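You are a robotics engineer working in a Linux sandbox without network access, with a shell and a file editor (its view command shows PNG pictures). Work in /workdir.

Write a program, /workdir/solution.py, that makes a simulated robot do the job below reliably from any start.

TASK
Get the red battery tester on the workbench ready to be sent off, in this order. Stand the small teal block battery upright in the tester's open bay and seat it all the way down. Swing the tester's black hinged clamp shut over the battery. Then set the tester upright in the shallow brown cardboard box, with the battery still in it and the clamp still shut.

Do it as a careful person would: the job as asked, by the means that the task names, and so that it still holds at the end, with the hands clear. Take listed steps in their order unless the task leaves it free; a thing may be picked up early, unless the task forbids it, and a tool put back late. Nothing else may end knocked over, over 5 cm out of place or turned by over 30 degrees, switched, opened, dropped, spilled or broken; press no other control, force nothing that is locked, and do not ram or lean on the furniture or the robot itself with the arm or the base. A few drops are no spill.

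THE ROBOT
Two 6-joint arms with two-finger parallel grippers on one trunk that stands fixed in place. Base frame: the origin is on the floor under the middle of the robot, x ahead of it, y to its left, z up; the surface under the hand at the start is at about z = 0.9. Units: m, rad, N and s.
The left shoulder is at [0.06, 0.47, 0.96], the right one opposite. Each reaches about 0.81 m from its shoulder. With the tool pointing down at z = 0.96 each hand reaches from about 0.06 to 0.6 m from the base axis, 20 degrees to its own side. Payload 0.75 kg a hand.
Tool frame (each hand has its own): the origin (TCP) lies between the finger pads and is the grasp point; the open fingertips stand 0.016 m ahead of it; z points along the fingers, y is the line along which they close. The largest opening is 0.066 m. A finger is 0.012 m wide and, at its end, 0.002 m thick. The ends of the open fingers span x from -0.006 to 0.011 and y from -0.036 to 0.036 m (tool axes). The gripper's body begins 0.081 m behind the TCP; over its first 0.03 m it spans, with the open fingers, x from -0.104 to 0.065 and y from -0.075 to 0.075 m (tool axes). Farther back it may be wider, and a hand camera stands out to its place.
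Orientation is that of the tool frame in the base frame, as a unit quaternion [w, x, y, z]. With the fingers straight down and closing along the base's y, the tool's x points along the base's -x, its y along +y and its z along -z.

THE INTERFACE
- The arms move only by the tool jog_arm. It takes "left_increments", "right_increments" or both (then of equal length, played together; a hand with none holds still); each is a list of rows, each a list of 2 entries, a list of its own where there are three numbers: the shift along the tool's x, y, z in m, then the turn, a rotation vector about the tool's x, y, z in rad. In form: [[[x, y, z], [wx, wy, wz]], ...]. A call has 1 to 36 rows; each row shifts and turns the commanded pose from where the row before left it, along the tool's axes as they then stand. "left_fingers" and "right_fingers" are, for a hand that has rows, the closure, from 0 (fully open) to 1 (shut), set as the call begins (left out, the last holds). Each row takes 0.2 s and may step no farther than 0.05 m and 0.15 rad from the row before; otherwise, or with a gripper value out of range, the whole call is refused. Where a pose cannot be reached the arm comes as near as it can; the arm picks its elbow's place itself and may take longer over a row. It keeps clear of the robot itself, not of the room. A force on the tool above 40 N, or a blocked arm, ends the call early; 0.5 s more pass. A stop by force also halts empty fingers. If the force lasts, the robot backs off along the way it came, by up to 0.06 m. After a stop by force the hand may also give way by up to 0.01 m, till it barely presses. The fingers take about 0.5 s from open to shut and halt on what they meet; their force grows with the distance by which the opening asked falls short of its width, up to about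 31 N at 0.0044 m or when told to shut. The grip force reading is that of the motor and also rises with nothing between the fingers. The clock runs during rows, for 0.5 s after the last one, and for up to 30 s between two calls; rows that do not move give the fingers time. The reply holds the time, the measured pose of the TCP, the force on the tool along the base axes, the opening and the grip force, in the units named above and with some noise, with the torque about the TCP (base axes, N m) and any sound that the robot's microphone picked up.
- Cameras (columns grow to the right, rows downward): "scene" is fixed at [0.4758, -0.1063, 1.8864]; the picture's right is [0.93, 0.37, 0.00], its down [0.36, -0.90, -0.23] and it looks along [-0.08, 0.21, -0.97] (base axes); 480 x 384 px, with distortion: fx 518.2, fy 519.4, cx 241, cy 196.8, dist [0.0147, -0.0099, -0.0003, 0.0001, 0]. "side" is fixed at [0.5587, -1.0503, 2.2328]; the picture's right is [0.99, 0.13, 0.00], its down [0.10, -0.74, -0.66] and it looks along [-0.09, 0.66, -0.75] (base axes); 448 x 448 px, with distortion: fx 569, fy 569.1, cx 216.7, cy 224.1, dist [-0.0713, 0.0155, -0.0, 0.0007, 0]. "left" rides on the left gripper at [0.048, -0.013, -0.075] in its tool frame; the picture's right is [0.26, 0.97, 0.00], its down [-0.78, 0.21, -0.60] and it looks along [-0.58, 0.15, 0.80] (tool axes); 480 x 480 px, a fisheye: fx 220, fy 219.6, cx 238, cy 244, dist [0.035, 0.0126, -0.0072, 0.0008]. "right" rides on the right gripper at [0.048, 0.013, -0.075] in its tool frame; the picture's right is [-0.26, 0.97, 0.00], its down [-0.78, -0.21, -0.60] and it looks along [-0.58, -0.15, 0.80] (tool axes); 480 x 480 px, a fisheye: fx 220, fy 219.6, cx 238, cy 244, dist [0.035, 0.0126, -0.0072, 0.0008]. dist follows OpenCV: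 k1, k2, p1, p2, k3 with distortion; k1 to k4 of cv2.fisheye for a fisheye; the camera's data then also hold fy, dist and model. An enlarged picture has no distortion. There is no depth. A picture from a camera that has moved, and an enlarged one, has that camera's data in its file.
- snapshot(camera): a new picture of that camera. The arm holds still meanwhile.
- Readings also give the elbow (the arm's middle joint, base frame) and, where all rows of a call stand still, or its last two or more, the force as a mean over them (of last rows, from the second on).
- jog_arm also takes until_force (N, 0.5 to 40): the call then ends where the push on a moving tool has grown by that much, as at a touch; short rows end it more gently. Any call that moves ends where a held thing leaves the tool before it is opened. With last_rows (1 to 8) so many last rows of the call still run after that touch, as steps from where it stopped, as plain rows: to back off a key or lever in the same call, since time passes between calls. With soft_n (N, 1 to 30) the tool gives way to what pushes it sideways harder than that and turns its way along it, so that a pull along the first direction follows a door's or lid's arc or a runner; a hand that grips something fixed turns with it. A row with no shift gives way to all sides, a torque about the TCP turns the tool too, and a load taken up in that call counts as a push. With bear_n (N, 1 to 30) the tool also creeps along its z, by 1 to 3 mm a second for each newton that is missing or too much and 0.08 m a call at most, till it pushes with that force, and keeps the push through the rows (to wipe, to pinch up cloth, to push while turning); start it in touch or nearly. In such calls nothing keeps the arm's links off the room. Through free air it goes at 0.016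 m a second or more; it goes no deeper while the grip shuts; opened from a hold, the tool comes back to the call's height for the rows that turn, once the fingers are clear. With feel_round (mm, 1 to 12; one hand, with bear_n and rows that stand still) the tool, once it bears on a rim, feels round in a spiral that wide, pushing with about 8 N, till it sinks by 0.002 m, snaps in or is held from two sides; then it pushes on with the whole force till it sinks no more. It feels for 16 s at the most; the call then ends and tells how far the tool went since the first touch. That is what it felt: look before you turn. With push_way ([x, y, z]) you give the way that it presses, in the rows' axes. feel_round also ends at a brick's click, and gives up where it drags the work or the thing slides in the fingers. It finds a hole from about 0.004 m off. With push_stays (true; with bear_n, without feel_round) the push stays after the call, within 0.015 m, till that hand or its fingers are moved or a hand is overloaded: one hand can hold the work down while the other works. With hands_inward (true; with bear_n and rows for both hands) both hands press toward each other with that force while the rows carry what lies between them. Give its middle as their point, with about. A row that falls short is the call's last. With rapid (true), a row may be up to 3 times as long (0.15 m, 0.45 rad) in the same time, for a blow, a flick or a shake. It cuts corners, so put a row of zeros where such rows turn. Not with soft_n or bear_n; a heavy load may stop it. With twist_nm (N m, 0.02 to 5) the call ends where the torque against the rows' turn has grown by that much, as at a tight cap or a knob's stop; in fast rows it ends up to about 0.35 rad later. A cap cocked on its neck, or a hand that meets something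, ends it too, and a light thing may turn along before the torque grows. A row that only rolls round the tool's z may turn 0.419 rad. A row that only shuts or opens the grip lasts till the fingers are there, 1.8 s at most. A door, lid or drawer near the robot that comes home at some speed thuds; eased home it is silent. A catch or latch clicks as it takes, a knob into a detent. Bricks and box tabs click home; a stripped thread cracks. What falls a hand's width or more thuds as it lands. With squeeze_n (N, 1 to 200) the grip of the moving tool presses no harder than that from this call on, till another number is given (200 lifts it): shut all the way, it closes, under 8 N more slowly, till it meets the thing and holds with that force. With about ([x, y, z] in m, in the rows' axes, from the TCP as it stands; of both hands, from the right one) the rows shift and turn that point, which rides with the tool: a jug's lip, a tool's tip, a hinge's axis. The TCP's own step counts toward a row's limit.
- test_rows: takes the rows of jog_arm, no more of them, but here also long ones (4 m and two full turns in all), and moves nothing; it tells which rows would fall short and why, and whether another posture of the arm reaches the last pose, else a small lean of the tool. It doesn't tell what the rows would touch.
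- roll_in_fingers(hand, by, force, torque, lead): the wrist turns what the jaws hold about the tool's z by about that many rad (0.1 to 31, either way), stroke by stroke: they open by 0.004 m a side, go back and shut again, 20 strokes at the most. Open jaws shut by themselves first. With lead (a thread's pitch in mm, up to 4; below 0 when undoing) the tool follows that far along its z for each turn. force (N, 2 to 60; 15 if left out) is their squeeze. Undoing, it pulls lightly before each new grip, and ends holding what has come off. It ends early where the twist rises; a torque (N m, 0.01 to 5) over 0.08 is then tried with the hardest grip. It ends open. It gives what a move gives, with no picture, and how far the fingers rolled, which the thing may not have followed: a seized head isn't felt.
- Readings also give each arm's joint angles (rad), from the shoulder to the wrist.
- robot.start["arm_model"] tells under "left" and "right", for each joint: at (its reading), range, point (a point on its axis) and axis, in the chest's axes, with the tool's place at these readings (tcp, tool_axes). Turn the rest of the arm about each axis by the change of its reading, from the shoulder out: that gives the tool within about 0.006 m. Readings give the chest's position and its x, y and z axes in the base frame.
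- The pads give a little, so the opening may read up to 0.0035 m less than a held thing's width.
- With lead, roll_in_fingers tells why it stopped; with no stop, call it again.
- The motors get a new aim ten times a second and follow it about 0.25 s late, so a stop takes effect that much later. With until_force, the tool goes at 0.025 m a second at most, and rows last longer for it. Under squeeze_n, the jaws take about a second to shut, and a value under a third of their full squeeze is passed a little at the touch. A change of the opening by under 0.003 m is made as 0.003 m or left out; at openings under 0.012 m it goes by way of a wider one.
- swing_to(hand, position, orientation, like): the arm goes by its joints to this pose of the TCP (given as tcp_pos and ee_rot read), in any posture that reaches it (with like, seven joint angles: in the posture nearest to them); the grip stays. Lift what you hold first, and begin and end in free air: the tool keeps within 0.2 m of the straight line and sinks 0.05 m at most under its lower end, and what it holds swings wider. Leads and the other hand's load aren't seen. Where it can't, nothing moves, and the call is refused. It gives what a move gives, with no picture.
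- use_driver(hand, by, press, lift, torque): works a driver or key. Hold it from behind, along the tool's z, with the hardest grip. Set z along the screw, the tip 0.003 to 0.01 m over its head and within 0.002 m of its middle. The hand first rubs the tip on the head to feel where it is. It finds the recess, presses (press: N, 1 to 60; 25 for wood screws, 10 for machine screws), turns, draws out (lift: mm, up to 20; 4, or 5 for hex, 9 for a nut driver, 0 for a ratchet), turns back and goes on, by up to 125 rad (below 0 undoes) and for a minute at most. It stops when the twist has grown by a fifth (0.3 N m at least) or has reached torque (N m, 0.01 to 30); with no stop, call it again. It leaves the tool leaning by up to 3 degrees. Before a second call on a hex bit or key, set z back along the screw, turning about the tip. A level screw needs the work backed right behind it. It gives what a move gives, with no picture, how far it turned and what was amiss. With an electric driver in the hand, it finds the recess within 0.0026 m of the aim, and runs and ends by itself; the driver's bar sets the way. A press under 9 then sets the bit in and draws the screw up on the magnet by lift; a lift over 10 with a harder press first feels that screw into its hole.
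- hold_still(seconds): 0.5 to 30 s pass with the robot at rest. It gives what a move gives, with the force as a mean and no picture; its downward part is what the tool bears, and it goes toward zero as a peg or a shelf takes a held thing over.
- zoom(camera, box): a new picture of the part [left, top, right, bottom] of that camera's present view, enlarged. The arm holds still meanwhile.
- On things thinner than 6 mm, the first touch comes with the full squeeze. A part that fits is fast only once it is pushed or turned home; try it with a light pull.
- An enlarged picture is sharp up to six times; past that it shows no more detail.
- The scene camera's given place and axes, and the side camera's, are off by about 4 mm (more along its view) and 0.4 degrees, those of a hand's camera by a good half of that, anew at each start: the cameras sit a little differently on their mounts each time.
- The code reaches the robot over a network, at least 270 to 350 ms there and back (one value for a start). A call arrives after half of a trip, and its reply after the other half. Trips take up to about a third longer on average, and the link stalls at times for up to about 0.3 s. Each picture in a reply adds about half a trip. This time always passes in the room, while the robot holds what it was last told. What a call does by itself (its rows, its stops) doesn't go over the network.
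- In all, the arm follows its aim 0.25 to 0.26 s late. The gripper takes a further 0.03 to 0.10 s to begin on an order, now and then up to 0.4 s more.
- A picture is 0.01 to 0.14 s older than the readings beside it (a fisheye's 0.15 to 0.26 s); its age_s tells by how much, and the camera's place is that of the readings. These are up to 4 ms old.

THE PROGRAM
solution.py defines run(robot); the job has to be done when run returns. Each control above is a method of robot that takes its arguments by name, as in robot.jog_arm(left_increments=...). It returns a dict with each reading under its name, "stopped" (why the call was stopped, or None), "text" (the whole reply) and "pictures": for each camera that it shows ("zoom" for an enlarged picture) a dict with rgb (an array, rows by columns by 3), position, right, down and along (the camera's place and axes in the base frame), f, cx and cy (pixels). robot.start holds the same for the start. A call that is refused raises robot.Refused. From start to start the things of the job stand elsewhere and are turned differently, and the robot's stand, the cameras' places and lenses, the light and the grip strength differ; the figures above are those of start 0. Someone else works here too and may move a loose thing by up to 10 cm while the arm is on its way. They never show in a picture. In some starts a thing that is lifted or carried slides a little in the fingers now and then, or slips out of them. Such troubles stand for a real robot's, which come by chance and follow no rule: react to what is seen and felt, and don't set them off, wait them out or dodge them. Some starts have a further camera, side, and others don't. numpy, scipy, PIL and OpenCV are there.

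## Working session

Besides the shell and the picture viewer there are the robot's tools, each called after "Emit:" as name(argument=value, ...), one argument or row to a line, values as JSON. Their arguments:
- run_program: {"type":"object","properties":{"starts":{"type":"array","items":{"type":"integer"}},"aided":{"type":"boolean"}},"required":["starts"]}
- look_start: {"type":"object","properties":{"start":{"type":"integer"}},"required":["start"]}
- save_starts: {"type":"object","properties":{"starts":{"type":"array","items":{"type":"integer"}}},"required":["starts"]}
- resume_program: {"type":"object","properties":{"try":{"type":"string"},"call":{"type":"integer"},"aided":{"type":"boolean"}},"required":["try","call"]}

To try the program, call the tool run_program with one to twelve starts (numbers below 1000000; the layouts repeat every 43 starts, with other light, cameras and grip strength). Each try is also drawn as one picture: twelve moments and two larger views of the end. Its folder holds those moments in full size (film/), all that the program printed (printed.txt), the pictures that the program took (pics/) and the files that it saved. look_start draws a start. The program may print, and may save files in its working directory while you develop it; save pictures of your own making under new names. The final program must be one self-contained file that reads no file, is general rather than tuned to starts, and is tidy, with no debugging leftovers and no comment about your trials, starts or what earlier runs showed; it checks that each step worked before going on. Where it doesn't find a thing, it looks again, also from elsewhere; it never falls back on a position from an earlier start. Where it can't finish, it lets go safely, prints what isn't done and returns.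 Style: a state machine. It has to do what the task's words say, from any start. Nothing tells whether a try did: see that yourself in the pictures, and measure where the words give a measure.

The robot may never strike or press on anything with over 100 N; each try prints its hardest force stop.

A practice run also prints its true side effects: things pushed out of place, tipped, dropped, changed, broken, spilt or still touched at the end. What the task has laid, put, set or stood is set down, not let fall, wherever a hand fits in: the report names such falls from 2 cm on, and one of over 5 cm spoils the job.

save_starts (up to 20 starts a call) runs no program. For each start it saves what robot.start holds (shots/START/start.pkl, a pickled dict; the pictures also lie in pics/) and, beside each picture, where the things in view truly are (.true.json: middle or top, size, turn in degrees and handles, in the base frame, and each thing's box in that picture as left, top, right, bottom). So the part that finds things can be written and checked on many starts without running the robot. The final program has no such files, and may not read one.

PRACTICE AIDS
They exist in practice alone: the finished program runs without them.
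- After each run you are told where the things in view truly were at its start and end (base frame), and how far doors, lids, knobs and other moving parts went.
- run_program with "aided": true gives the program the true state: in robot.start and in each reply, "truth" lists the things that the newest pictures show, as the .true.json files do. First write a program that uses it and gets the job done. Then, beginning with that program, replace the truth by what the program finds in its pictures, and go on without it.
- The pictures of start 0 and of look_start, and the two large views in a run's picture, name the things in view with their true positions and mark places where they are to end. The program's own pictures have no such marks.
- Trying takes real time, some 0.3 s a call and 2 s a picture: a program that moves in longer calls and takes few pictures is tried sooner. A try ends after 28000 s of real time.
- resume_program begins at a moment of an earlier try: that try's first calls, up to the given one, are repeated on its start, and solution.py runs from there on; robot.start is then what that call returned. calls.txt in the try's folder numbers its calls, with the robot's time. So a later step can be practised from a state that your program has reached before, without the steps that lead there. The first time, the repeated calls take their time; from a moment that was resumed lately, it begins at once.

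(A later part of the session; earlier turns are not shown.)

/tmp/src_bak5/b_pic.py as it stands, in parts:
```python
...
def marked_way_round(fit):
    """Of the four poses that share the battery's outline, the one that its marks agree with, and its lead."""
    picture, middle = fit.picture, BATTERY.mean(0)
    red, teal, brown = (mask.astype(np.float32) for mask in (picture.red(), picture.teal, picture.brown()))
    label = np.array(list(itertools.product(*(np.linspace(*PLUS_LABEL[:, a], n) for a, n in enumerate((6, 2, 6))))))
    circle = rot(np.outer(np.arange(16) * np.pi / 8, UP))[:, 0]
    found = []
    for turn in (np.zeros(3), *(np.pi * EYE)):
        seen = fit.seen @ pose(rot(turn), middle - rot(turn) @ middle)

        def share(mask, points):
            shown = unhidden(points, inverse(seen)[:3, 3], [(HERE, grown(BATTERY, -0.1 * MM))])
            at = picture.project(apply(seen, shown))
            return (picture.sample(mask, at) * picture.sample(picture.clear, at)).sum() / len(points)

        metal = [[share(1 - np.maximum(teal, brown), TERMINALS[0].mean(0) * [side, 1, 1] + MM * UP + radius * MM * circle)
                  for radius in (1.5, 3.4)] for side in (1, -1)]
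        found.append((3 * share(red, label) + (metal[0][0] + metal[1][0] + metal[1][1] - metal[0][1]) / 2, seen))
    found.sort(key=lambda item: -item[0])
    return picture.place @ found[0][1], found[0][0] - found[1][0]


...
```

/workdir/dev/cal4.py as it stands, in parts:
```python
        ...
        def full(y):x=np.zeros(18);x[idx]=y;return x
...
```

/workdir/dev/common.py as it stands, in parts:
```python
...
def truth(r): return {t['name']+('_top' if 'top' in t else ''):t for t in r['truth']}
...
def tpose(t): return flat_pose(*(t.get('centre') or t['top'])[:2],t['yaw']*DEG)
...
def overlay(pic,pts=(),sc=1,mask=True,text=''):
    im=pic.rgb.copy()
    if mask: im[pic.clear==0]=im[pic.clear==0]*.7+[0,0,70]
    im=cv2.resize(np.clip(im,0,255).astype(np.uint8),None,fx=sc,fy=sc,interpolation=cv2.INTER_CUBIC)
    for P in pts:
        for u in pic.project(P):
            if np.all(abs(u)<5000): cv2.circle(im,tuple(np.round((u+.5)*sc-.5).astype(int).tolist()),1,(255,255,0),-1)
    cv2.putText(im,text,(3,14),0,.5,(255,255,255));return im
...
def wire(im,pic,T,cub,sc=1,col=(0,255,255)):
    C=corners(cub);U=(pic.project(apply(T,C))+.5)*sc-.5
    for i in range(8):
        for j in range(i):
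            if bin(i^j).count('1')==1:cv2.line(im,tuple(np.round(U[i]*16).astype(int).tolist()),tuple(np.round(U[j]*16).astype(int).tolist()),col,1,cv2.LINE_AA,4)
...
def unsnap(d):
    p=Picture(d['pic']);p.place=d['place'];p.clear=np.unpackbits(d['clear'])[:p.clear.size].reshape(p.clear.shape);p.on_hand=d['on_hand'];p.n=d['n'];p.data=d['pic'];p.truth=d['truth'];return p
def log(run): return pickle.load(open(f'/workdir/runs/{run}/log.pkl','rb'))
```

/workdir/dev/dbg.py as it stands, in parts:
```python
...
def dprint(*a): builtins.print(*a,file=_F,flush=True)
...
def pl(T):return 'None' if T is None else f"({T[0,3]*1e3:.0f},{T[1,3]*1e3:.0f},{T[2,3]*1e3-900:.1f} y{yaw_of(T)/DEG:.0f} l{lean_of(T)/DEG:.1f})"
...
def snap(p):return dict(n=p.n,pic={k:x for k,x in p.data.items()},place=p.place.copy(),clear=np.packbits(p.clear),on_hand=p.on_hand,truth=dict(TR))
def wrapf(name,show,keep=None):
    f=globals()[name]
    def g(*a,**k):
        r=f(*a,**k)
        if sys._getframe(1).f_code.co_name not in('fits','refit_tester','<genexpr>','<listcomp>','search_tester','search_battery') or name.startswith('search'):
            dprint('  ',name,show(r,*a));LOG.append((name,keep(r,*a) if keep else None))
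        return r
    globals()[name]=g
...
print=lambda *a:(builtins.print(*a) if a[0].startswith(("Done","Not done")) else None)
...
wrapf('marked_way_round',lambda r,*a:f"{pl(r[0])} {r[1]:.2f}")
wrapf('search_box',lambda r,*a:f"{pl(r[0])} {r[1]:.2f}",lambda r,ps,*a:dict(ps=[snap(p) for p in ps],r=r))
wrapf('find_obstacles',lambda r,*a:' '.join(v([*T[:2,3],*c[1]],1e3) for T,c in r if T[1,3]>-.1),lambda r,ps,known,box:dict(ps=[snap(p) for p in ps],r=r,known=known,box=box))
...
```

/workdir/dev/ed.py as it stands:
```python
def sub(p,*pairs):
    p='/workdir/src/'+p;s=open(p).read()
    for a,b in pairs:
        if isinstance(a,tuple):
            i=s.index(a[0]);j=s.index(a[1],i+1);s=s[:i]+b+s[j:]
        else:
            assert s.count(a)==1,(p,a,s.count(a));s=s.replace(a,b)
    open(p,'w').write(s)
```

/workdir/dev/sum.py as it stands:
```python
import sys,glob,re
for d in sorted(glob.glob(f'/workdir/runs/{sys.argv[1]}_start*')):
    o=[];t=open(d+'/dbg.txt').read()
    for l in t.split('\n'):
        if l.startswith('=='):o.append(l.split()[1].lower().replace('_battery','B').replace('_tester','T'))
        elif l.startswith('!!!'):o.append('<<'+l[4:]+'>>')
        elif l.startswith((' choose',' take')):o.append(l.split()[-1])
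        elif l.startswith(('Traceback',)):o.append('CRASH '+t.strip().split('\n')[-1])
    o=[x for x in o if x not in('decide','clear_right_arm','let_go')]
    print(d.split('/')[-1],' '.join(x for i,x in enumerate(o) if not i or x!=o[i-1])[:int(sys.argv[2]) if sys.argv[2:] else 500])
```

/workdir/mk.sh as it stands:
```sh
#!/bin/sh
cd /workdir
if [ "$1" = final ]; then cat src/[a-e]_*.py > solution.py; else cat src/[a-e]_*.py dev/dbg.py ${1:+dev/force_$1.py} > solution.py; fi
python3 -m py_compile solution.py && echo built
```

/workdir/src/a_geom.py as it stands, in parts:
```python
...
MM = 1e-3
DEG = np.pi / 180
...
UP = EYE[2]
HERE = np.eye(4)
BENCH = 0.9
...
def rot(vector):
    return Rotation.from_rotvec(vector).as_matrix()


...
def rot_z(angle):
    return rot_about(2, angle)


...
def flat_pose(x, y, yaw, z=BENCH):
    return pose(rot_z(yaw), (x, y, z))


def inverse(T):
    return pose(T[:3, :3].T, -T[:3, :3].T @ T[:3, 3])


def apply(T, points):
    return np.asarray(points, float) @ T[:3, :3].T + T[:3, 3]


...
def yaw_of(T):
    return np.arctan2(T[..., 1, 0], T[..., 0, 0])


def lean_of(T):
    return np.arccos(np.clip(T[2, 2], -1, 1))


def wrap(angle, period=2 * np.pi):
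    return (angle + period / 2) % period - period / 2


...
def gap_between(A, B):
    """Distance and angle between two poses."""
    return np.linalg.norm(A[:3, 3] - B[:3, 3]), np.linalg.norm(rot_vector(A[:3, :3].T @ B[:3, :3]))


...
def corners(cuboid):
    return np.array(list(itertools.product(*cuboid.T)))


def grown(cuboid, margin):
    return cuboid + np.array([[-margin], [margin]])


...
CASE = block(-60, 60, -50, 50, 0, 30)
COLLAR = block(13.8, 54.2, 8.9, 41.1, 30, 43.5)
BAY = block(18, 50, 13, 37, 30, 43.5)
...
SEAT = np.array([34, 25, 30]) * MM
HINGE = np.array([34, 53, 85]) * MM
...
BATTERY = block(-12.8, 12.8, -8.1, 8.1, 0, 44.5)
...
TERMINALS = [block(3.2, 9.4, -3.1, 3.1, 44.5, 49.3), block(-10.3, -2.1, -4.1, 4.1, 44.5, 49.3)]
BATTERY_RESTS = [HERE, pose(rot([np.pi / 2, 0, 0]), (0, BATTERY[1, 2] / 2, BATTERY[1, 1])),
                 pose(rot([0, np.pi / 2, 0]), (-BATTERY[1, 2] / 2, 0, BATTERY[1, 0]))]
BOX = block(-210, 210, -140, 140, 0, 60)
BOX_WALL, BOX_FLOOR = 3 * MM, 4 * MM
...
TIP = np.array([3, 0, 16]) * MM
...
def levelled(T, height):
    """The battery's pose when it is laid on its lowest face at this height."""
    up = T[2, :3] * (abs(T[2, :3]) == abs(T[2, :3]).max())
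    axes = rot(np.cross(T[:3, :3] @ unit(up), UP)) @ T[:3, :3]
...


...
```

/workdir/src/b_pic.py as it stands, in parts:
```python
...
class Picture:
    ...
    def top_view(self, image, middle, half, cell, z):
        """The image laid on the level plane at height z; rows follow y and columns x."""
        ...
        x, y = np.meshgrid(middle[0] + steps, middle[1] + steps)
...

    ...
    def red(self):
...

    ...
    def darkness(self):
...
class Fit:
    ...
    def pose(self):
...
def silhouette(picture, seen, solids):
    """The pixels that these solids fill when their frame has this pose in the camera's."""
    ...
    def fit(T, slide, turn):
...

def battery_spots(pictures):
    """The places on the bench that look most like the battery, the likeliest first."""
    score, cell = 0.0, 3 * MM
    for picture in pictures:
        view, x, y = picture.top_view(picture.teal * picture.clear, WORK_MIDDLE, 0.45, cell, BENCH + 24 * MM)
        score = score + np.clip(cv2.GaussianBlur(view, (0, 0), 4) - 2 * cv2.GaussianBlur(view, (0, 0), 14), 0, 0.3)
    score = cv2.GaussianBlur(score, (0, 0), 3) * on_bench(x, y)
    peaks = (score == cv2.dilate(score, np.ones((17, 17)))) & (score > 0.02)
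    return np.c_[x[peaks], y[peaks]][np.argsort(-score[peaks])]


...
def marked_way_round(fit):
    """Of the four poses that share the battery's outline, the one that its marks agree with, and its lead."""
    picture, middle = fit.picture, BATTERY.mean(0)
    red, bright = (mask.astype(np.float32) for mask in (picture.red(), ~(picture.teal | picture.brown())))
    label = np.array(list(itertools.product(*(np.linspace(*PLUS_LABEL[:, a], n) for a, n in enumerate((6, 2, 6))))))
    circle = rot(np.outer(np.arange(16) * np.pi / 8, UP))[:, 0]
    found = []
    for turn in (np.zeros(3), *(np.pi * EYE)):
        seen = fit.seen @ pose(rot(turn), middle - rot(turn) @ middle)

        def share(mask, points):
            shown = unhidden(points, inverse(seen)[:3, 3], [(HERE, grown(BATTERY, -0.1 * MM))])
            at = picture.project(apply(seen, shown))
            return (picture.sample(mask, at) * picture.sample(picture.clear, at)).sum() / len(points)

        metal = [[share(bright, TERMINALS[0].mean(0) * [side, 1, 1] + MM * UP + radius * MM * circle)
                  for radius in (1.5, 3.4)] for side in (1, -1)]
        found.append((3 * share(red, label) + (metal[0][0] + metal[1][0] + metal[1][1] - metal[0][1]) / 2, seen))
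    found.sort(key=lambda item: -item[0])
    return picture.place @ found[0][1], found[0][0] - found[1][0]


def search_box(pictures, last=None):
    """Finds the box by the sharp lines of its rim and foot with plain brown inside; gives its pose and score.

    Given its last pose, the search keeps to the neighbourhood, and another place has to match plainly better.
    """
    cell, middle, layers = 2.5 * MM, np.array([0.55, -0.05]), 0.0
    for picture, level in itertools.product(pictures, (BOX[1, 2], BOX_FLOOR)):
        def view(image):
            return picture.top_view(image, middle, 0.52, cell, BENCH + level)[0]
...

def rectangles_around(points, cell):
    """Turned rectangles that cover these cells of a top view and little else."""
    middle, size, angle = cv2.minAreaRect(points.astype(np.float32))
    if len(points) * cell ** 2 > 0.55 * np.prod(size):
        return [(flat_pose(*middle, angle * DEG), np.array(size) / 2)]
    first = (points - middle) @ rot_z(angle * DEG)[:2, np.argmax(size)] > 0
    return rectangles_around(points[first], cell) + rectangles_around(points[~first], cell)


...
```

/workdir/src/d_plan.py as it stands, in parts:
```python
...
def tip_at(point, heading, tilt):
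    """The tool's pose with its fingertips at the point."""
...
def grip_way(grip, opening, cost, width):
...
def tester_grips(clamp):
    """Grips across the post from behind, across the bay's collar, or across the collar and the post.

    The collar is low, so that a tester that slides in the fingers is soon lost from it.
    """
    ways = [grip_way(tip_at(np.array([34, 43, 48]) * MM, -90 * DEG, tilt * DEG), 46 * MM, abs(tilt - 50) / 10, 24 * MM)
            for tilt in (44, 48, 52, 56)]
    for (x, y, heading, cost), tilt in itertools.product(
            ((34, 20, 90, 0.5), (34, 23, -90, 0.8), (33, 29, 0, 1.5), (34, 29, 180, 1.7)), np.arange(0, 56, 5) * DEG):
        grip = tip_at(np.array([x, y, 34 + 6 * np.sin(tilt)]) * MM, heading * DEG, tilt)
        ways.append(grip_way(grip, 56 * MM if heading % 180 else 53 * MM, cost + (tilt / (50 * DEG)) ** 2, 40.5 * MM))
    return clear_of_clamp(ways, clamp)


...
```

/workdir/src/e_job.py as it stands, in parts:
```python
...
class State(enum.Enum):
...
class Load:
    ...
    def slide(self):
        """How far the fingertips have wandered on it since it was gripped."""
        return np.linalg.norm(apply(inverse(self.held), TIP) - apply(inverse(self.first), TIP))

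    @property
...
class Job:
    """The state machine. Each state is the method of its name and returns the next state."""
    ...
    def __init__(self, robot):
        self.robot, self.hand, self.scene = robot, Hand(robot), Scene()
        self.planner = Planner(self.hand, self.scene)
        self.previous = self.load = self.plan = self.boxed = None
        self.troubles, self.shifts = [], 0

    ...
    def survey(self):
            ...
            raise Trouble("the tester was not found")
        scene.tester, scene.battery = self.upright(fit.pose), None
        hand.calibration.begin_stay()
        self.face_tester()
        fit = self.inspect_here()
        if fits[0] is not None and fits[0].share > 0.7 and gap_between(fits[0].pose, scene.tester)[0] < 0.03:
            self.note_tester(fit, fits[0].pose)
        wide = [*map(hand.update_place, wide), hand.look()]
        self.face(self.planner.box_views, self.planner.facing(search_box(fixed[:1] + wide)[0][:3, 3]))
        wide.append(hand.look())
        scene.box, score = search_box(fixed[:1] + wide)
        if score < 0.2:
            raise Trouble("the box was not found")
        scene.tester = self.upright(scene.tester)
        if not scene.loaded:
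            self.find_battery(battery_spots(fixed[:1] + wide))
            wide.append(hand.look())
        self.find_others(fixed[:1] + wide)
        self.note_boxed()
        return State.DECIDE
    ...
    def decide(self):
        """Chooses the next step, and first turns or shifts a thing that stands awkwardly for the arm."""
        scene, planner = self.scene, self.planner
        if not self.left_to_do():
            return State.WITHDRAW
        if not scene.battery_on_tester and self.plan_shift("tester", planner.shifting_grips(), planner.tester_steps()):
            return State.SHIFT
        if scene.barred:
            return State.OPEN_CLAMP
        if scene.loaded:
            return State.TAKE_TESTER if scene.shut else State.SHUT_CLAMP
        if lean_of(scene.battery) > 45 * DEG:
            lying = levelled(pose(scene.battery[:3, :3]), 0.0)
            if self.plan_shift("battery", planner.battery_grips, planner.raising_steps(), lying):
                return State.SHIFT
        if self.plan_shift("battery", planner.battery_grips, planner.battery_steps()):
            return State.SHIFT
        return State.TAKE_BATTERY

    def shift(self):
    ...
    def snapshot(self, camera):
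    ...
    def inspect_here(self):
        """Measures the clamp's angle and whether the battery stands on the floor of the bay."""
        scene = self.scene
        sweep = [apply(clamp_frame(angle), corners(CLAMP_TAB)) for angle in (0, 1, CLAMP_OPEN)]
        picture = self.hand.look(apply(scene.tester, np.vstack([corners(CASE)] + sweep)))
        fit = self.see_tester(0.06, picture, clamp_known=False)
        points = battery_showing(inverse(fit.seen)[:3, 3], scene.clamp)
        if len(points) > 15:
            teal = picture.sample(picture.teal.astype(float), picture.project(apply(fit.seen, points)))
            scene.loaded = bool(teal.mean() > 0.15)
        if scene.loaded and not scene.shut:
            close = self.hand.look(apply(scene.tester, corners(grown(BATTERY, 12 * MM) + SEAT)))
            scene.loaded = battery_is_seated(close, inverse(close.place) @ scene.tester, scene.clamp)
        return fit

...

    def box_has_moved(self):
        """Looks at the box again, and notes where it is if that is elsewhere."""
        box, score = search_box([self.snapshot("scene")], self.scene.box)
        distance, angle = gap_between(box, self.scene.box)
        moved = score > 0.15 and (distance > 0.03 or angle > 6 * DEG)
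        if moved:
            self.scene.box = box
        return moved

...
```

```bash
cd /workdir/dev; cat > /tmp/e.py <<'EOF'
from ed import sub
sub('b_pic.py',
(("def search_box(","def rectangles_around"),'''def box_evidence(picture, middle, cell):
    """A top view of the sharp lines at the heights of the box's rim and foot, and of plain brown."""
    layers = 0.0
    for level, weight in ((BOX[1, 2], 1.0), (BOX_FLOOR, 0.6)):
        clear, brown, dark = (picture.top_view(image, middle, 0.52, cell, BENCH + level)[0]
                              for image in (picture.clear, picture.brown(), picture.darkness()))
        known = cv2.erode(clear, np.ones((7, 7)))
        fine = dark - cv2.GaussianBlur(dark, (0, 0), 2.0)
        slope = cv2.Sobel(fine, -1, 1, 0) / 4 + 1j * cv2.Sobel(fine, -1, 0, 1) / 4
        lines = slope ** 2 / (abs(slope) ** 2 + 4) * known * cv2.blur(brown, (5, 5)) * weight
        grain = abs(cv2.GaussianBlur(dark, (0, 0), 1.5) - cv2.GaussianBlur(dark, (0, 0), 6))
        layers = layers + np.dstack([lines.real, lines.imag, known * brown * (0.25 - np.minimum(grain / 3, 0.6))])
    return cv2.GaussianBlur(layers.astype(np.float32), (0, 0), 1.0)


def ending_lines(strength, half):
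    """How strongly a line runs along the rows for half cells to either side, and no farther."""
    beyond = np.r_[np.full(24, -0.4 / 24), np.zeros(3)]
    kernel = np.r_[beyond, np.full(2 * half + 1, 1 / (2 * half + 1)), beyond[::-1]]
    return np.maximum(cv2.filter2D(np.maximum(strength, 0), -1, kernel[None]), 0)


def search_box(overview, close=(), last=None):
    """Finds the box by its four sides with plain brown between them; gives its pose and score.

    The scene camera's overview counts as much as all the close pictures. Given the box's last pose, the search
    keeps to the neighbourhood, and another place has to match plainly better.
    """
    cell, middle = 2.5 * MM, np.array([0.55, -0.05])
    layers = box_evidence(overview, middle, cell)
    if close:
        layers = (layers + np.mean([box_evidence(picture, middle, cell) for picture in close], 0)) / 2
    size, (long, short) = len(layers), np.round(BOX[1, :2] / cell - 0.6).astype(int)
    grid = (np.dstack(np.meshgrid(np.arange(long, size - long), np.arange(short, size - short))) - size // 2) * cell
    best, found = -np.inf, None
    for yaw in np.arange(180) * DEG if last is None else yaw_of(last) + np.arange(-16, 17) * DEG:
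        turned = cv2.warpAffine(layers, cv2.getRotationMatrix2D((size // 2, size // 2), yaw / DEG, 1), (size, size))
        across = turned[..., :2] @ np.float32([np.cos(2 * yaw), np.sin(2 * yaw)])
        ends, sides = ending_lines(across.T, short).T, ending_lines(-across, long)
        score = sum(np.roll(ends, way * long, 1) + np.roll(sides, way * short, 0) for way in (-1, 1)) / 4
        score = (score + cv2.blur(turned[..., 2], (2 * long - 15, 2 * short - 15)))[short:-short, long:-long].ravel()
        spots = middle + grid.reshape(-1, 2) @ rot_z(yaw)[:2, :2].T
        if last is not None:
            away = np.linalg.norm(spots - last[:2, 3], axis=1)
            score -= 0.06 * (away > 0.03) + (away > 0.13)
        if score.max() > best:
            best, found = score.max(), flat_pose(*spots[score.argmax()], yaw)
    return found, best


'''))
sub('d_plan.py',
("""    ways = [grip_way(tip_at(np.array([34, 43, 48]) * MM, -90 * DEG, tilt * DEG), 46 * MM, abs(tilt - 50) / 10, 24 * MM)
            for tilt in (44, 48, 52, 56)]
""","""    post = np.array([34, 43, 46.5]) * MM
    ways = [grip_way(tip_at(post, -90 * DEG, tilt * DEG), 46 * MM, abs(tilt - 51) / 8, 24 * MM)
            for tilt in (47, 50, 53, 56)]
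"""),
("""    The collar is low, so that a tester that slides in the fingers is soon lost from it.
""","""    On the post the fingers lean far back, since steeper ones would shut on the clamp's rear edge. The collar is
    low, so that a tester that slides in the fingers is soon lost from it.
"""))
sub('e_job.py',
("search_box(fixed[:1] + wide)[0][:3, 3]","search_box(fixed[0], wide)[0][:3, 3]"),
("""        scene.box, score = search_box(fixed[:1] + wide)
""","""        self.overview = fixed[0]
        scene.box, score = search_box(self.overview, wide)
"""),
("self.previous = self.load = self.plan = self.boxed = None","self.previous = self.overview = self.load = self.plan = self.boxed = None"),
(('    def box_has_moved(self):','        if moved:'),'''    def box_has_moved(self):
        """Looks at the box again, and notes a new place for it unless the survey's picture shows it there too."""
        box, score = search_box(self.snapshot("scene"), last=self.scene.box)
        gaps = [gap_between(box, T) for T in (self.scene.box, search_box(self.overview, last=box)[0])]
        moved = score > 0.15 and all(distance > 0.03 or angle > 6 * DEG for distance, angle in gaps)
'''),
('''        """How far the fingertips have wandered on it since it was gripped."""
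        return np.linalg.norm(apply(inverse(self.held), TIP) - apply(inverse(self.first), TIP))
''','''        """How far a corner of it has moved between the pads since it was gripped."""
        points = corners(BATTERY if self.name == "battery" else CASE)
        return np.linalg.norm(apply(self.held, points) - apply(self.first, points), axis=1).max()
'''))
s=open('dbg.py').read()
s=s.replace("""wrapf('search_box',lambda r,*a:f"{pl(r[0])} {r[1]:.2f}",lambda r,ps,*a:dict(ps=[snap(p) for p in ps],r=r))""","""wrapf('search_box',lambda r,*a:f"{pl(r[0])} {r[1]:.2f}",lambda r,p0,ps=():dict(ps=[snap(p) for p in [p0,*ps]],r=r))""")
open('dbg.py','w').write(s)
EOF
python3 - < /tmp/e.py; cd ..; ./mk.sh; cd dev
cat > b6.py <<'EOF'
from common import *
from multiprocessing import Pool
cv2.setNumThreads(1)
def work(name):
    out=[];L=[d for k,d in log(name) if k=='search_box'];ref=None
    for i,d in enumerate(L):
        tr=d['ps'][0]['truth'].get('ornament box_top')
        if not tr or len(d['ps']) in(2,3):continue
        ps=[unsnap(s) for s in d['ps']]
        if len(ps)>1:
            if i>7:continue
            t0=time.time();T,s=search_box(ps[0],ps[1:]);ref=ps[0],T;out.append((name,i,'S',np.linalg.norm(T[:2,3]-tr['top'][:2])*1e3,s,time.time()-t0))
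        elif ref:
            T,s=search_box(ps[0],last=ref[1]);U=search_box(ref[0],last=T)[0];out.append((name,i,'M',gap_between(T,ref[1])[0]*1e3,s,gap_between(T,U)[0]*1e3))
    return out
if __name__=='__main__':
    names=[r.split('/')[-2] for r in sorted(glob.glob('/workdir/runs/02[3-9]*/log.pkl')+glob.glob('/workdir/runs/03*/log.pkl'))]
    R=sum(Pool(2).map(work,names),[])
    for r in R:
        if r[3]>15 or r[4]<.24:print(r[:3],np.round(r[3:],2))
    print(len(R),np.median([r[5] for r in R if r[2]=='S']))
EOF
time python3 b6.py
```

```text
built
('024_start2', 4, 'M') [7.91 0.16 7.5 ]
('025_start30', 2, 'M') [2.5  0.08 2.5 ]
('031_start1004', 0, 'S') [16.01  0.31  3.38]
('031_start1004', 1, 'S') [16.01  0.35  4.81]
('031_start1004', 2, 'S') [15.95  0.29  3.73]
('031_start1004', 3, 'S') [15.95  0.32  3.97]
('031_start1004', 4, 'M') [38.25  0.2   1.54]
163 3.1871485710144043
real	4m12.193s
user	7m21.063s
sys	0m5.619s
```

```bash
cd /workdir/dev; cat > l1.py <<'EOF'
from common import *
from multiprocessing import Pool
def stick(picture,seen):
    room=grown(BAY,MM);room[1,2]=HINGE[2]
    near=grown(BATTERY,20*MM)+SEAT;near[:,2]=COLLAR[1,2],HINGE[2]
    own,inside,around=(silhouette(picture,seen,[(HERE,part)]) for part in (BATTERY+SEAT,room,near))
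    speck=np.ones((int(0.002*picture.focus[0]/np.linalg.norm(seen[:3,3]))|1,)*2)
    teal=cv2.morphologyEx(picture.teal.astype(np.uint8),cv2.MORPH_OPEN,speck)>0
    return (teal&around&~inside).sum()/own.sum()
def work(name):
    out=[];last=None
    for k,d in log(name):
        if k!='clamp_angle' or d['r'][0]>15*DEG:continue
        tr=d['p']['truth'];b=tr.get('block battery');t=tr.get('battery tester')
        if not b or not t:continue
        off=apply(inverse(tpose(t)),[*b['centre'][:2],0])[:2]-SEAT[:2]
        if np.linalg.norm(off)>.03:continue
        if last==d['p']['n']:out.pop()
        last=d['p']['n'];out.append((round(stick(unsnap(d['p']),d['seen']),3),name,last,b['tilt'],np.round(off*1e3).tolist()))
    return out
names=[r.split('/')[-2] for r in sorted(glob.glob('/workdir/runs/02[0-9]*/log.pkl')+glob.glob('/workdir/runs/03*/log.pkl'))]
R=sorted(sum(Pool(2).map(work,names),[]),reverse=True);print(len(R))
for r in R[:8]:print(r)
print([r for r in R if r[3]>4])
EOF
python3 l1.py
```

```text
120
(np.float64(0.291), '026_start36', 115, 100, [-0.0, -8.0])
(np.float64(0.274), '026_start36', 142, 100, [-1.0, -7.0])
(np.float64(0.093), '026_start36', 170, 100, [1.0, -8.0])
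(np.float64(0.033), '031_start1010', 182, 36, [1.0, -9.0])
(np.float64(0.005), '025_start30', 145, 0, [-1.0, 2.0])
(np.float64(0.004), '028_start82', 142, 0, [0.0, 1.0])
(np.float64(0.004), '023_start25', 156, 0, [-1.0, 1.0])
(np.float64(0.004), '020_start1', 148, 0, [-0.0, 1.0])
[(np.float64(0.291), '026_start36', 115, 100, [-0.0, -8.0]), (np.float64(0.274), '026_start36', 142, 100, [-1.0, -7.0]), (np.float64(0.093), '026_start36', 170, 100, [1.0, -8.0]), (np.float64(0.033), '031_start1010', 182, 36, [1.0, -9.0]), (np.float64(0.0), '027_start36', 213, 180, [-0.0, 2.0]), (np.float64(0.0), '027_start36', 187, 180, [-0.0, 2.0]), (np.float64(0.0), '027_start36', 161, 180, [0.0, 3.0])]
```

```bash
cd /workdir; grep -n 'marked_way\|search_battery\|^!!!\|^ take\|^ put' runs/027_start36/dbg.txt | cut -c1-110 | head -30; grep -o 'a\[[^]]*\]-\?[0-9]*/[0-9]*' runs/027_start36/dbg.txt | awk -F/ '{if($2!=p)printf "%s ",$0;p=$2}'; cd dev; cat > l2.py <<'EOF'
from common import *
ims=[]
for k,d in log('027_start36'):
    if k=='search_battery':
        p=unsnap(d['p']);im=overlay(p,text=str(p.n));wire(im,p,d['seen'],BATTERY);ims.append(im)
d=[d for k,d in log('031_start1010') if k=='clamp_angle'][-1];p=unsnap(d['p']);im=overlay(p);im[p.teal]=(0,255,0);wire(im,p,d['seen'],BATTERY+SEAT);ims.append(im)
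grid(ims[-6:],3,size=360)
EOF
python3 l2.py
```

```text
19:   search_battery #13 0.89 0.51 51 (411,374,3.5 y149 l0.9)
20:   marked_way_round (411,374,3.5 y149 l0.9) 0.86
26: take battery h-0t-30
39: put (411,374,0.0 y-150 l0.0)
53:   search_battery #38 0.88 0.46 46 (410,376,0.7 y30 l0.6)
54:   marked_way_round (410,376,0.7 y-150 l0.6) 0.78
58: take battery h90t25
71:!!! FORCED drop
79:!!! the battery has slipped out of the fingers
99:   search_battery #68 0.73 0.94 66 (370,145,48.0 y178 l90.8)
100:   marked_way_round (414,144,47.3 y-2 l89.2) 0.27
102:   search_battery #70 0.77 1.00 43 (370,145,46.3 y12 l89.7)
103:   marked_way_round (415,143,46.6 y-168 l90.3) 0.08
105:   search_battery #72 0.81 0.87 61 (415,145,50.5 y-168 l88.7)
106:   marked_way_round (415,145,50.5 y12 l88.7) 0.17
109:!!! the battery is hard to get at
128:   search_battery #86 0.87 0.98 42 (414,146,45.4 y174 l89.0)
129:   marked_way_round (414,146,45.4 y174 l89.0) 0.23
131:   search_battery #88 0.79 0.90 63 (369,149,49.3 y-176 l92.2)
132:   marked_way_round (414,146,47.6 y-176 l87.8) 0.13
134:   search_battery #90 0.87 0.74 43 (415,146,45.6 y-35 l90.2)
135:   marked_way_round (415,146,45.6 y-35 l90.2) 0.30
139: take battery h-0t60
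153: put (415,266,0.0 y-75 l0.0)
168:   search_battery #115 0.86 0.41 38 (414,270,6.1 y105 l0.6)
169:   marked_way_round (414,270,6.1 y105 l0.6) 0.00
171:   search_battery #117 0.99 1.00 31 (414,268,0.7 y106 l0.4)
172:   marked_way_round (414,268,0.7 y106 l0.4) 0.00
174:   search_battery #119 0.97 0.96 44 (414,270,2.0 y106 l3.3)
175:   marked_way_round (414,270,2.0 y106 l3.3) 0.00
a[265 372 40]-2/1 a[414 374 24]-150/0 a[368 143 100]-172/1 a[367 142 101]-172/7 a[398 143 43]63/90 a[342 213 88]53/136 a[419 264 84]105/179 a[420 265 32]105/180 a[419 264 24]105/179 a[419 264 24]105/180 a[365 145 103]-172/179 a[370 114 67]-172/180 a[369 113 58]-173/179 a[369 113 55]-172/180 a[370 113 54]-172/179 a[370 112 54]-172/180 a[372 115 63]-172/179 a[370 113 69]-173/180 a[357 190 71]119/179 a[359 193 66]119/180 a[359 193 146]119/179 a[537 -53 142]59/180 
```

View /workdir/pics/a.png

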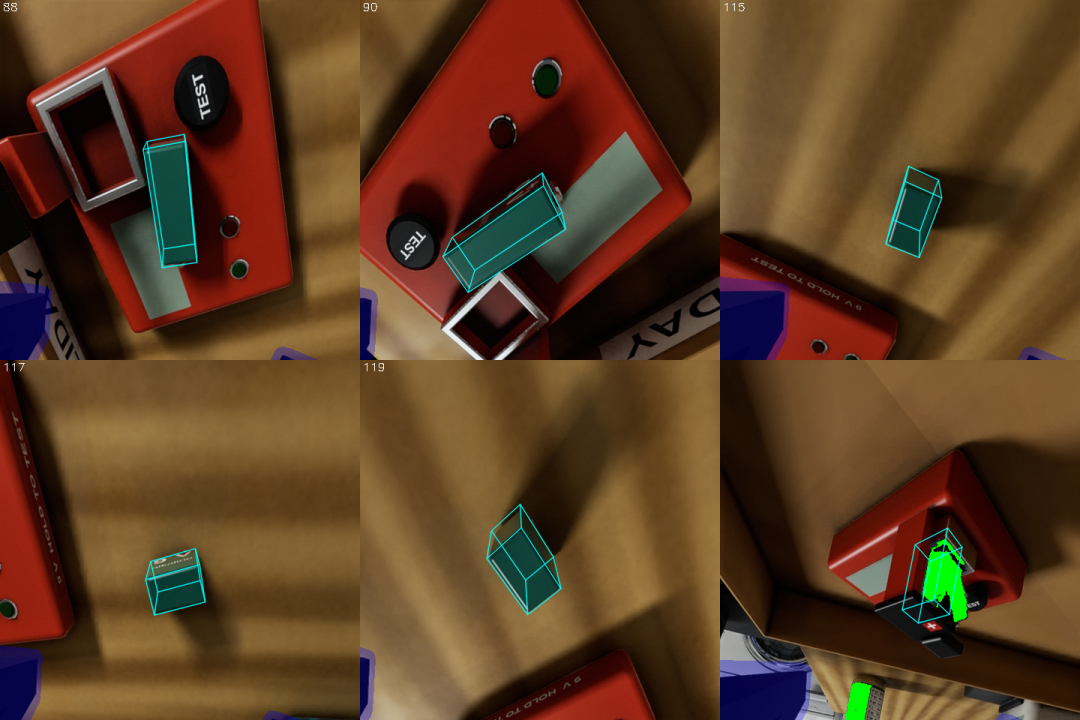

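```bash
cd /workdir/dev; cat > m1.py <<'EOF'
from common import *
from multiprocessing import Pool
import types
def work(name):
    out=[]
    for k,d in log(name):
        if k!='search_battery':continue
        p=unsnap(d['p']);b=p.truth.get('block battery')
        if not b or np.linalg.norm(apply(p.place@d['seen'],BATTERY.mean(0))-b['centre'])>.03 or d['share']<.2:continue
        T,lead=marked_way_round(types.SimpleNamespace(picture=p,seen=d['seen']))
        out.append((name[:3]+name[9:],p.n,b['tilt'],round(lean_of(T)/DEG),round(abs(wrap(yaw_of(T)-b['yaw']*DEG))/DEG),round(yaw_of(T)/DEG),round(float(lead),2)))
    return out
names=[r.split('/')[-2] for r in sorted(glob.glob('/workdir/runs/02[0-9]*/log.pkl')+glob.glob('/workdir/runs/03*/log.pkl'))]
R=sum(Pool(2).map(work,names),[]);U=[r for r in R if r[2]<10]
print(len(U),'upright; wrong',[r for r in U if r[3]>20 or r[4]>30],'weak',sum(r[-1]<.4 for r in U),np.percentile([r[-1] for r in U],[5,25,50]))
print(' '.join(f"{r[0]}#{r[1]}:{r[2]}>{r[3]},y{r[5]},{r[6]}" for r in R if r[2]>=10))
EOF
python3 m1.py; cat > /tmp/e.py <<'EOF'
from ed import sub
sub('b_pic.py',
("""    red, bright = (mask.astype(np.float32) for mask in (picture.red(), ~(picture.teal | picture.brown())))
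""","""    red, teal = picture.red().astype(np.float32), picture.teal.astype(np.float32)
    bright = ~(picture.teal | picture.brown() | picture.red()) * np.float32(1)
"""),
(("        metal = [[share(","    found.sort("),"""        plus_top, plus_rim, minus_top, minus_rim = (
            TERMINALS[0].mean(0) * [side, 1, 1] + MM * UP + radius * MM * circle
            for side in (1, -1) for radius in (1.5, 3.4))
        metal = sum(share(bright, ring) for ring in (plus_top, minus_top, minus_rim)) - share(bright, plus_rim)
        bare = share(teal, plus_top) * share(teal, minus_top)
        found.append((3 * share(red, label) + metal / 2 - bare, seen))
"""),
("def battery_spots(",'''def battery_sticks_out(picture, seen):
    """Whether teal shows beside the space over the bay, as it does when the battery leans under the clamp."""
    room, near = grown(BAY, MM), grown(BAY, 15 * MM)
    room[1, 2], near[:, 2] = HINGE[2], (COLLAR[1, 2], HINGE[2])
    own, inside, around = (silhouette(picture, seen, [(HERE, part)]) for part in (BATTERY + SEAT, room, near))
    speck = np.ones((int(2 * MM * picture.focus[0] / np.linalg.norm(seen[:3, 3])) | 1,) * 2)
    teal = cv2.morphologyEx(picture.teal.astype(np.uint8), cv2.MORPH_OPEN, speck) > 0
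    return (teal & around & ~inside).sum() > 0.018 * own.sum()


def battery_spots('''))
sub('e_job.py',
("""        if scene.loaded and not scene.shut:
            close""","""        if scene.loaded and scene.shut:
            scene.loaded = not battery_sticks_out(picture, fit.seen)
        elif scene.loaded:
            close"""),
("""        if lean_of(scene.battery) > 45 * DEG:
            lying = levelled(pose(scene.battery[:3, :3]), 0.0)
""","""        if lean_of(scene.battery) > 45 * DEG:
            on_its_head = lean_of(scene.battery) > 135 * DEG
            lying = BATTERY_RESTS[1] if on_its_head else levelled(pose(scene.battery[:3, :3]), 0.0)
"""))
EOF
python3 - < /tmp/e.py; python3 m1.py; sed -i 's/round(stick(unsnap(d\[.p.\]),d\[.seen.\]),3)/int(battery_sticks_out(unsnap(d["p"]),d["seen"]))/' l1.py; python3 l1.py | head -6
```

```text
110 upright; wrong [('02850', 13, 0, 0, 180, 138, 0.01)] weak 13 [0.2445 0.6225 0.775 ]
02634#49:90>90,y-166,1.08 02634#71:90>90,y-165,0.98 02636#69:98>92,y-174,0.78 02637#47:90>90,y-88,0.86 02637#75:90>90,y-163,0.85 02736#68:90>89,y-2,0.27 02736#70:90>90,y-168,0.08 02736#72:90>89,y12,0.17 02736#86:90>89,y174,0.23 02736#88:90>88,y-176,0.13 02736#90:90>90,y-35,0.3 02736#115:180>1,y105,0.0 02736#117:180>0,y106,0.0 02736#119:180>3,y106,0.0 02739#102:90>88,y153,0.12 02739#104:90>90,y166,0.3 02739#106:90>91,y-142,0.0 02740#117:81>87,y118,0.9 02740#148:74>88,y113,0.58 02740#178:90>91,y113,0.72 02741#71:90>90,y-155,0.39 02741#73:90>91,y-154,0.97
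110 upright; wrong [('02850', 13, 0, 0, 180, 138, 0.01)] weak 14 [0.218  0.6225 0.775 ]
02634#49:90>90,y-166,1.08 02634#71:90>90,y-165,0.98 02636#69:98>92,y-174,0.32 02637#47:90>90,y-88,0.86 02637#75:90>90,y-163,0.85 02736#68:90>91,y178,0.32 02736#70:90>90,y12,0.04 02736#72:90>91,y-168,0.0 02736#86:90>91,y174,0.33 02736#88:90>92,y-176,0.18 02736#90:90>90,y-35,0.77 02736#115:180>179,y105,0.0 02736#117:180>180,y106,0.0 02736#119:180>177,y106,0.0 02739#102:90>88,y153,0.12 02739#104:90>90,y166,0.3 02739#106:90>91,y-142,0.0 02740#117:81>87,y118,0.74 02740#148:74>88,y113,0.17 02740#178:90>91,y113,0.68 02741#71:90>90,y-155,0.39 02741#73:90>91,y-154,0.97
120
(1, '031_start1010', 182, 36, [1.0, -9.0])
(1, '026_start36', 170, 100, [1.0, -8.0])
(1, '026_start36', 142, 100, [-1.0, -7.0])
(1, '026_start36', 115, 100, [-0.0, -8.0])
(0, '031_start1010', 147, 0, [2.0, 1.0])
```

```bash
cd /workdir/dev; cat > /tmp/e.py <<'EOF'
from ed import sub
sub('b_pic.py',
("""    red, teal = picture.red().astype(np.float32), picture.teal.astype(np.float32)
    bright = ~(picture.teal | picture.brown() | picture.red()) * np.float32(1)
""","""    red, teal, brown = (mask.astype(np.float32) for mask in (picture.red(), picture.teal, picture.brown()))
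    bright = 1 - np.maximum(teal, brown)
"""))
EOF
python3 - < /tmp/e.py
cat > force_head.py <<'EOF'

_d=Job.decide
def _d2(s):
    n=getattr(s,'forced',0)
    if n<2:
        rest=BATTERY_RESTS[1] if n==0 else pose(rot([np.pi,0,0]),(0,0,.0493))
        f=s.planner.shift('battery',s.planner.battery_grips,[],rest,40)
        if f:
            s.forced=n+1;s.plan=('battery',*f);dprint('!!! FORCED turn');return State.SHIFT
    return _d(s)
Job.decide=_d2
EOF
cat > force_resume.py <<'EOF'

_run=run
def run(robot):
    st=pickle.load(open('/workdir/shots/1010/start.pkl','rb'))
    r=dict(robot.start);r['arm_model']=st['arm_model']
    r['pictures']={c:robot.snapshot(camera=c)['pictures'][c] for c in st['pictures']}
    class R:
        start=r;Refused=robot.Refused
        def __getattr__(s,k):return getattr(robot,k)
    _run(R())
EOF
cd ..; ./mk.sh head
```

```text
built
```

Emit:
save_starts(
  starts=[1010],
)

```text
shots/1010: start.pkl, pics/000_scene.true.json, pics/000_right.true.json, pics/000_left.true.json, pics/000_side.true.json
```

Emit:
run_program(
  starts=[2033,2002],
  aided=true,
)

```text
start 2033: the program ran to its end; ended at 817 s after 337 calls; force stops 0; side effects: none; picture: runs/035_start2033/film.png
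truly, at the start (base frame, m): block battery middle [0.447, 0.242, 0.924], turned 120.0 degrees; battery tester bay top [0.598, 0.19, 0.93], turned 53.0 degrees; battery tester contact clamp middle [0.574, 0.158, 1.016], turned to 115.0 degrees (shut 0.0, open 115.0); battery tester middle [0.64, 0.19, 0.939], turned 143.0 degrees; ornament box top [0.55, -0.05, 0.904], turned -180.0 degrees; empty can middle [0.45, -0.45, 0.961], turned -90.0 degrees; battery tester test button middle [0.626, 0.228, 0.938], slid to -0.0 (shut 0.0, open 0.004); pool water tester read button middle [0.587, 0.45, 0.943], slid to -0.0 (shut 0.0, open 0.004)
truly, at the end (base frame, m): block battery middle [0.474, 0.191, 0.924], turned 164.0 degrees; battery tester bay top [0.447, 0.347, 0.93], turned 46.0 degrees; battery tester contact clamp middle [0.419, 0.319, 1.016], turned to 115.0 degrees (shut 0.0, open 115.0); battery tester middle [0.489, 0.341, 0.939], turned 136.0 degrees; ornament box top [0.55, -0.05, 0.904], turned -180.0 degrees; empty can middle [0.45, -0.45, 0.961], turned -90.0 degrees; battery tester test button middle [0.48, 0.381, 0.938], slid to -0.0 (shut 0.0, open 0.004); ornament box middle [0.55, -0.05, 0.93], turned -180.0 degrees
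truly, parts that move: battery tester contact clamp turns from 0 (shut) to 115 (open) degrees: 115 at the start, 115 to 115 on the way, 115 at the end; battery tester test button slides from 0 (shut) to 4 (open) mm: -0 at the start, -0 to -0 on the way, -0 at the end; pool water tester read button slides from 0 (shut) to 4 (open) mm: -0 at the start, -0 to -0 on the way, -0 at the end; pool water tester light cap turns from 0 (shut) to 110 (open) degrees: -0 at the start, -0 to -0 on the way, -0 at the end; battery drawer slides from 0 (shut) to 400 (open) mm: 0 at the start, 0 to 0 on the way, 0 at the end; pool test drawer slides from 0 (shut) to 400 (open) mm: 0 at the start, 0 to 0 on the way, 0 at the end; bulb drawer slides from 0 (shut) to 400 (open) mm: 0 at the start, 0 to 0 on the way, 0 at the end
Not done: seating the battery in the bay; shutting the clamp; setting the tester in the box

start 2002: the program ran to its end; ended at 593 s after 287 calls; force stops 0; side effects: none; picture: runs/035_start2002/film.png
truly, at the start (base frame, m): block battery middle [0.447, 0.211, 0.924], turned 133.0 degrees; battery tester bay top [0.544, 0.238, 0.93], turned 5.0 degrees; battery tester contact clamp middle [0.504, 0.234, 1.016], turned to 115.0 degrees (shut 0.0, open 115.0); battery tester middle [0.572, 0.206, 0.939], turned 95.0 degrees; ornament box top [0.557, -0.089, 0.904], turned 178.0 degrees; empty can middle [0.4, -0.5, 0.961], turned -90.0 degrees; pool water tester read button middle [0.537, 0.4, 0.943], slid to -0.0 (shut 0.0, open 0.004); battery tester test button middle [0.591, 0.242, 0.938], slid to -0.0 (shut 0.0, open 0.004); pool water tester middle [0.6, 0.4, 0.922], turned -90.0 degrees; pool water tester light cap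 middle [0.637, 0.4, 0.973], turned to -0.0 degrees (shut 0.0, open 110.0); test vial middle [0.68, 0.28, 0.931], turned -180.0 degrees; battery drawer middle [0.497, 0.3, 0.742], slid to 0.0 (shut 0.0, open 0.4)
truly, at the end (base frame, m): block battery middle [0.5, 0.226, 0.954], turned 151.0 degrees; battery tester bay top [0.501, 0.228, 0.93], turned 61.0 degrees; battery tester contact clamp middle [0.481, 0.193, 1.016], turned to 115.0 degrees (shut 0.0, open 115.0); battery tester middle [0.543, 0.233, 0.939], turned 151.0 degrees; ornament box top [0.557, -0.089, 0.904], turned 178.0 degrees; empty can middle [0.4, -0.5, 0.961], turned -90.0 degrees; battery tester test button middle [0.524, 0.269, 0.938], slid to -0.0 (shut 0.0, open 0.004); pool water tester read button middle [0.537, 0.4, 0.943], slid to -0.0 (shut 0.0, open 0.004); pool water tester light cap middle [0.637, 0.4, 0.973], turned to -0.0 degrees (shut 0.0, open 110.0); pool water tester middle [0.6, 0.4, 0.922], turned -90.0 degrees
truly, parts that move: battery tester contact clamp turns from 0 (shut) to 115 (open) degrees: 115 at the start, 115 to 115 on the way, 115 at the end; pool water tester read button slides from 0 (shut) to 4 (open) mm: -0 at the start, -0 to -0 on the way, -0 at the end; battery tester test button slides from 0 (shut) to 4 (open) mm: -0 at the start, -0 to -0 on the way, -0 at the end; pool water tester light cap turns from 0 (shut) to 110 (open) degrees: -0 at the start, -0 to -0 on the way, -0 at the end; battery drawer slides from 0 (shut) to 400 (open) mm: 0 at the start, 0 to 0 on the way, 0 at the end
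Not done: shutting the clamp; setting the tester in the box
```

```bash
cd /workdir; python3 dev/sum.py 032 900; for s in 2033 2002; do grep -o 'a\[[^]]*\]-\?[0-9]*/[0-9]*' runs/032_start$s/dbg.txt | awk -F/ '{if($2-p>20||p-$2>20){printf "%s ",$2;p=$2}}END{print "end",$0}'; grep 'search_box' runs/032_start$s/dbg.txt | tr -s ' \n' ' '; echo; done; ./mk.sh resume
```

```text
end 

end 

builtgrep: runs/032_start2033/dbg.txt: No such file or directory
grep: runs/032_start2033/dbg.txt: No such file or directory
grep: runs/032_start2002/dbg.txt: No such file or directory
grep: runs/032_start2002/dbg.txt: No such file or directory
```

```bash
cd /workdir; python3 dev/sum.py 035 1500; for s in 2033 2002; do grep -o 'a\[[^]]*\]-\?[0-9]*/[0-9]*' runs/035_start$s/dbg.txt | awk -F/ '{if($2-p>20||p-$2>20){printf "%s ",$2;p=$2}}END{print "end",$0}'; done
```

```text
035_start2002 survey <<FORCED turn>> shift h-90t50 shift h-90t50P inspect shift h-90t50 takeB h90t15 seatB inspect survey withdraw
035_start2033 survey <<FORCED turn>> shift h-90t50 <<FORCED turn>> shift h90t-120 shift h180t45 inspect <<the battery is hard to get at>> survey takeB <<no way to do the step from here>> survey takeB <<no way to do the step from here>> survey takeB <<no way to do the step from here>> survey shift h90t-20 takeB <<no way to do the step from here>> survey takeB <<no way to do the step from here>> survey takeB <<no way to do the step from here>> survey takeB <<no way to do the step from here>> survey takeB <<no way to do the step from here>> survey takeB <<no way to do the step from here>> survey takeB <<no way to do the step from here>> survey takeB <<no way to do the step from here>> withdraw
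47 90 180 end a[474 191 24]164/180
46 90 43 3 end a[500 226 54]151/0
```

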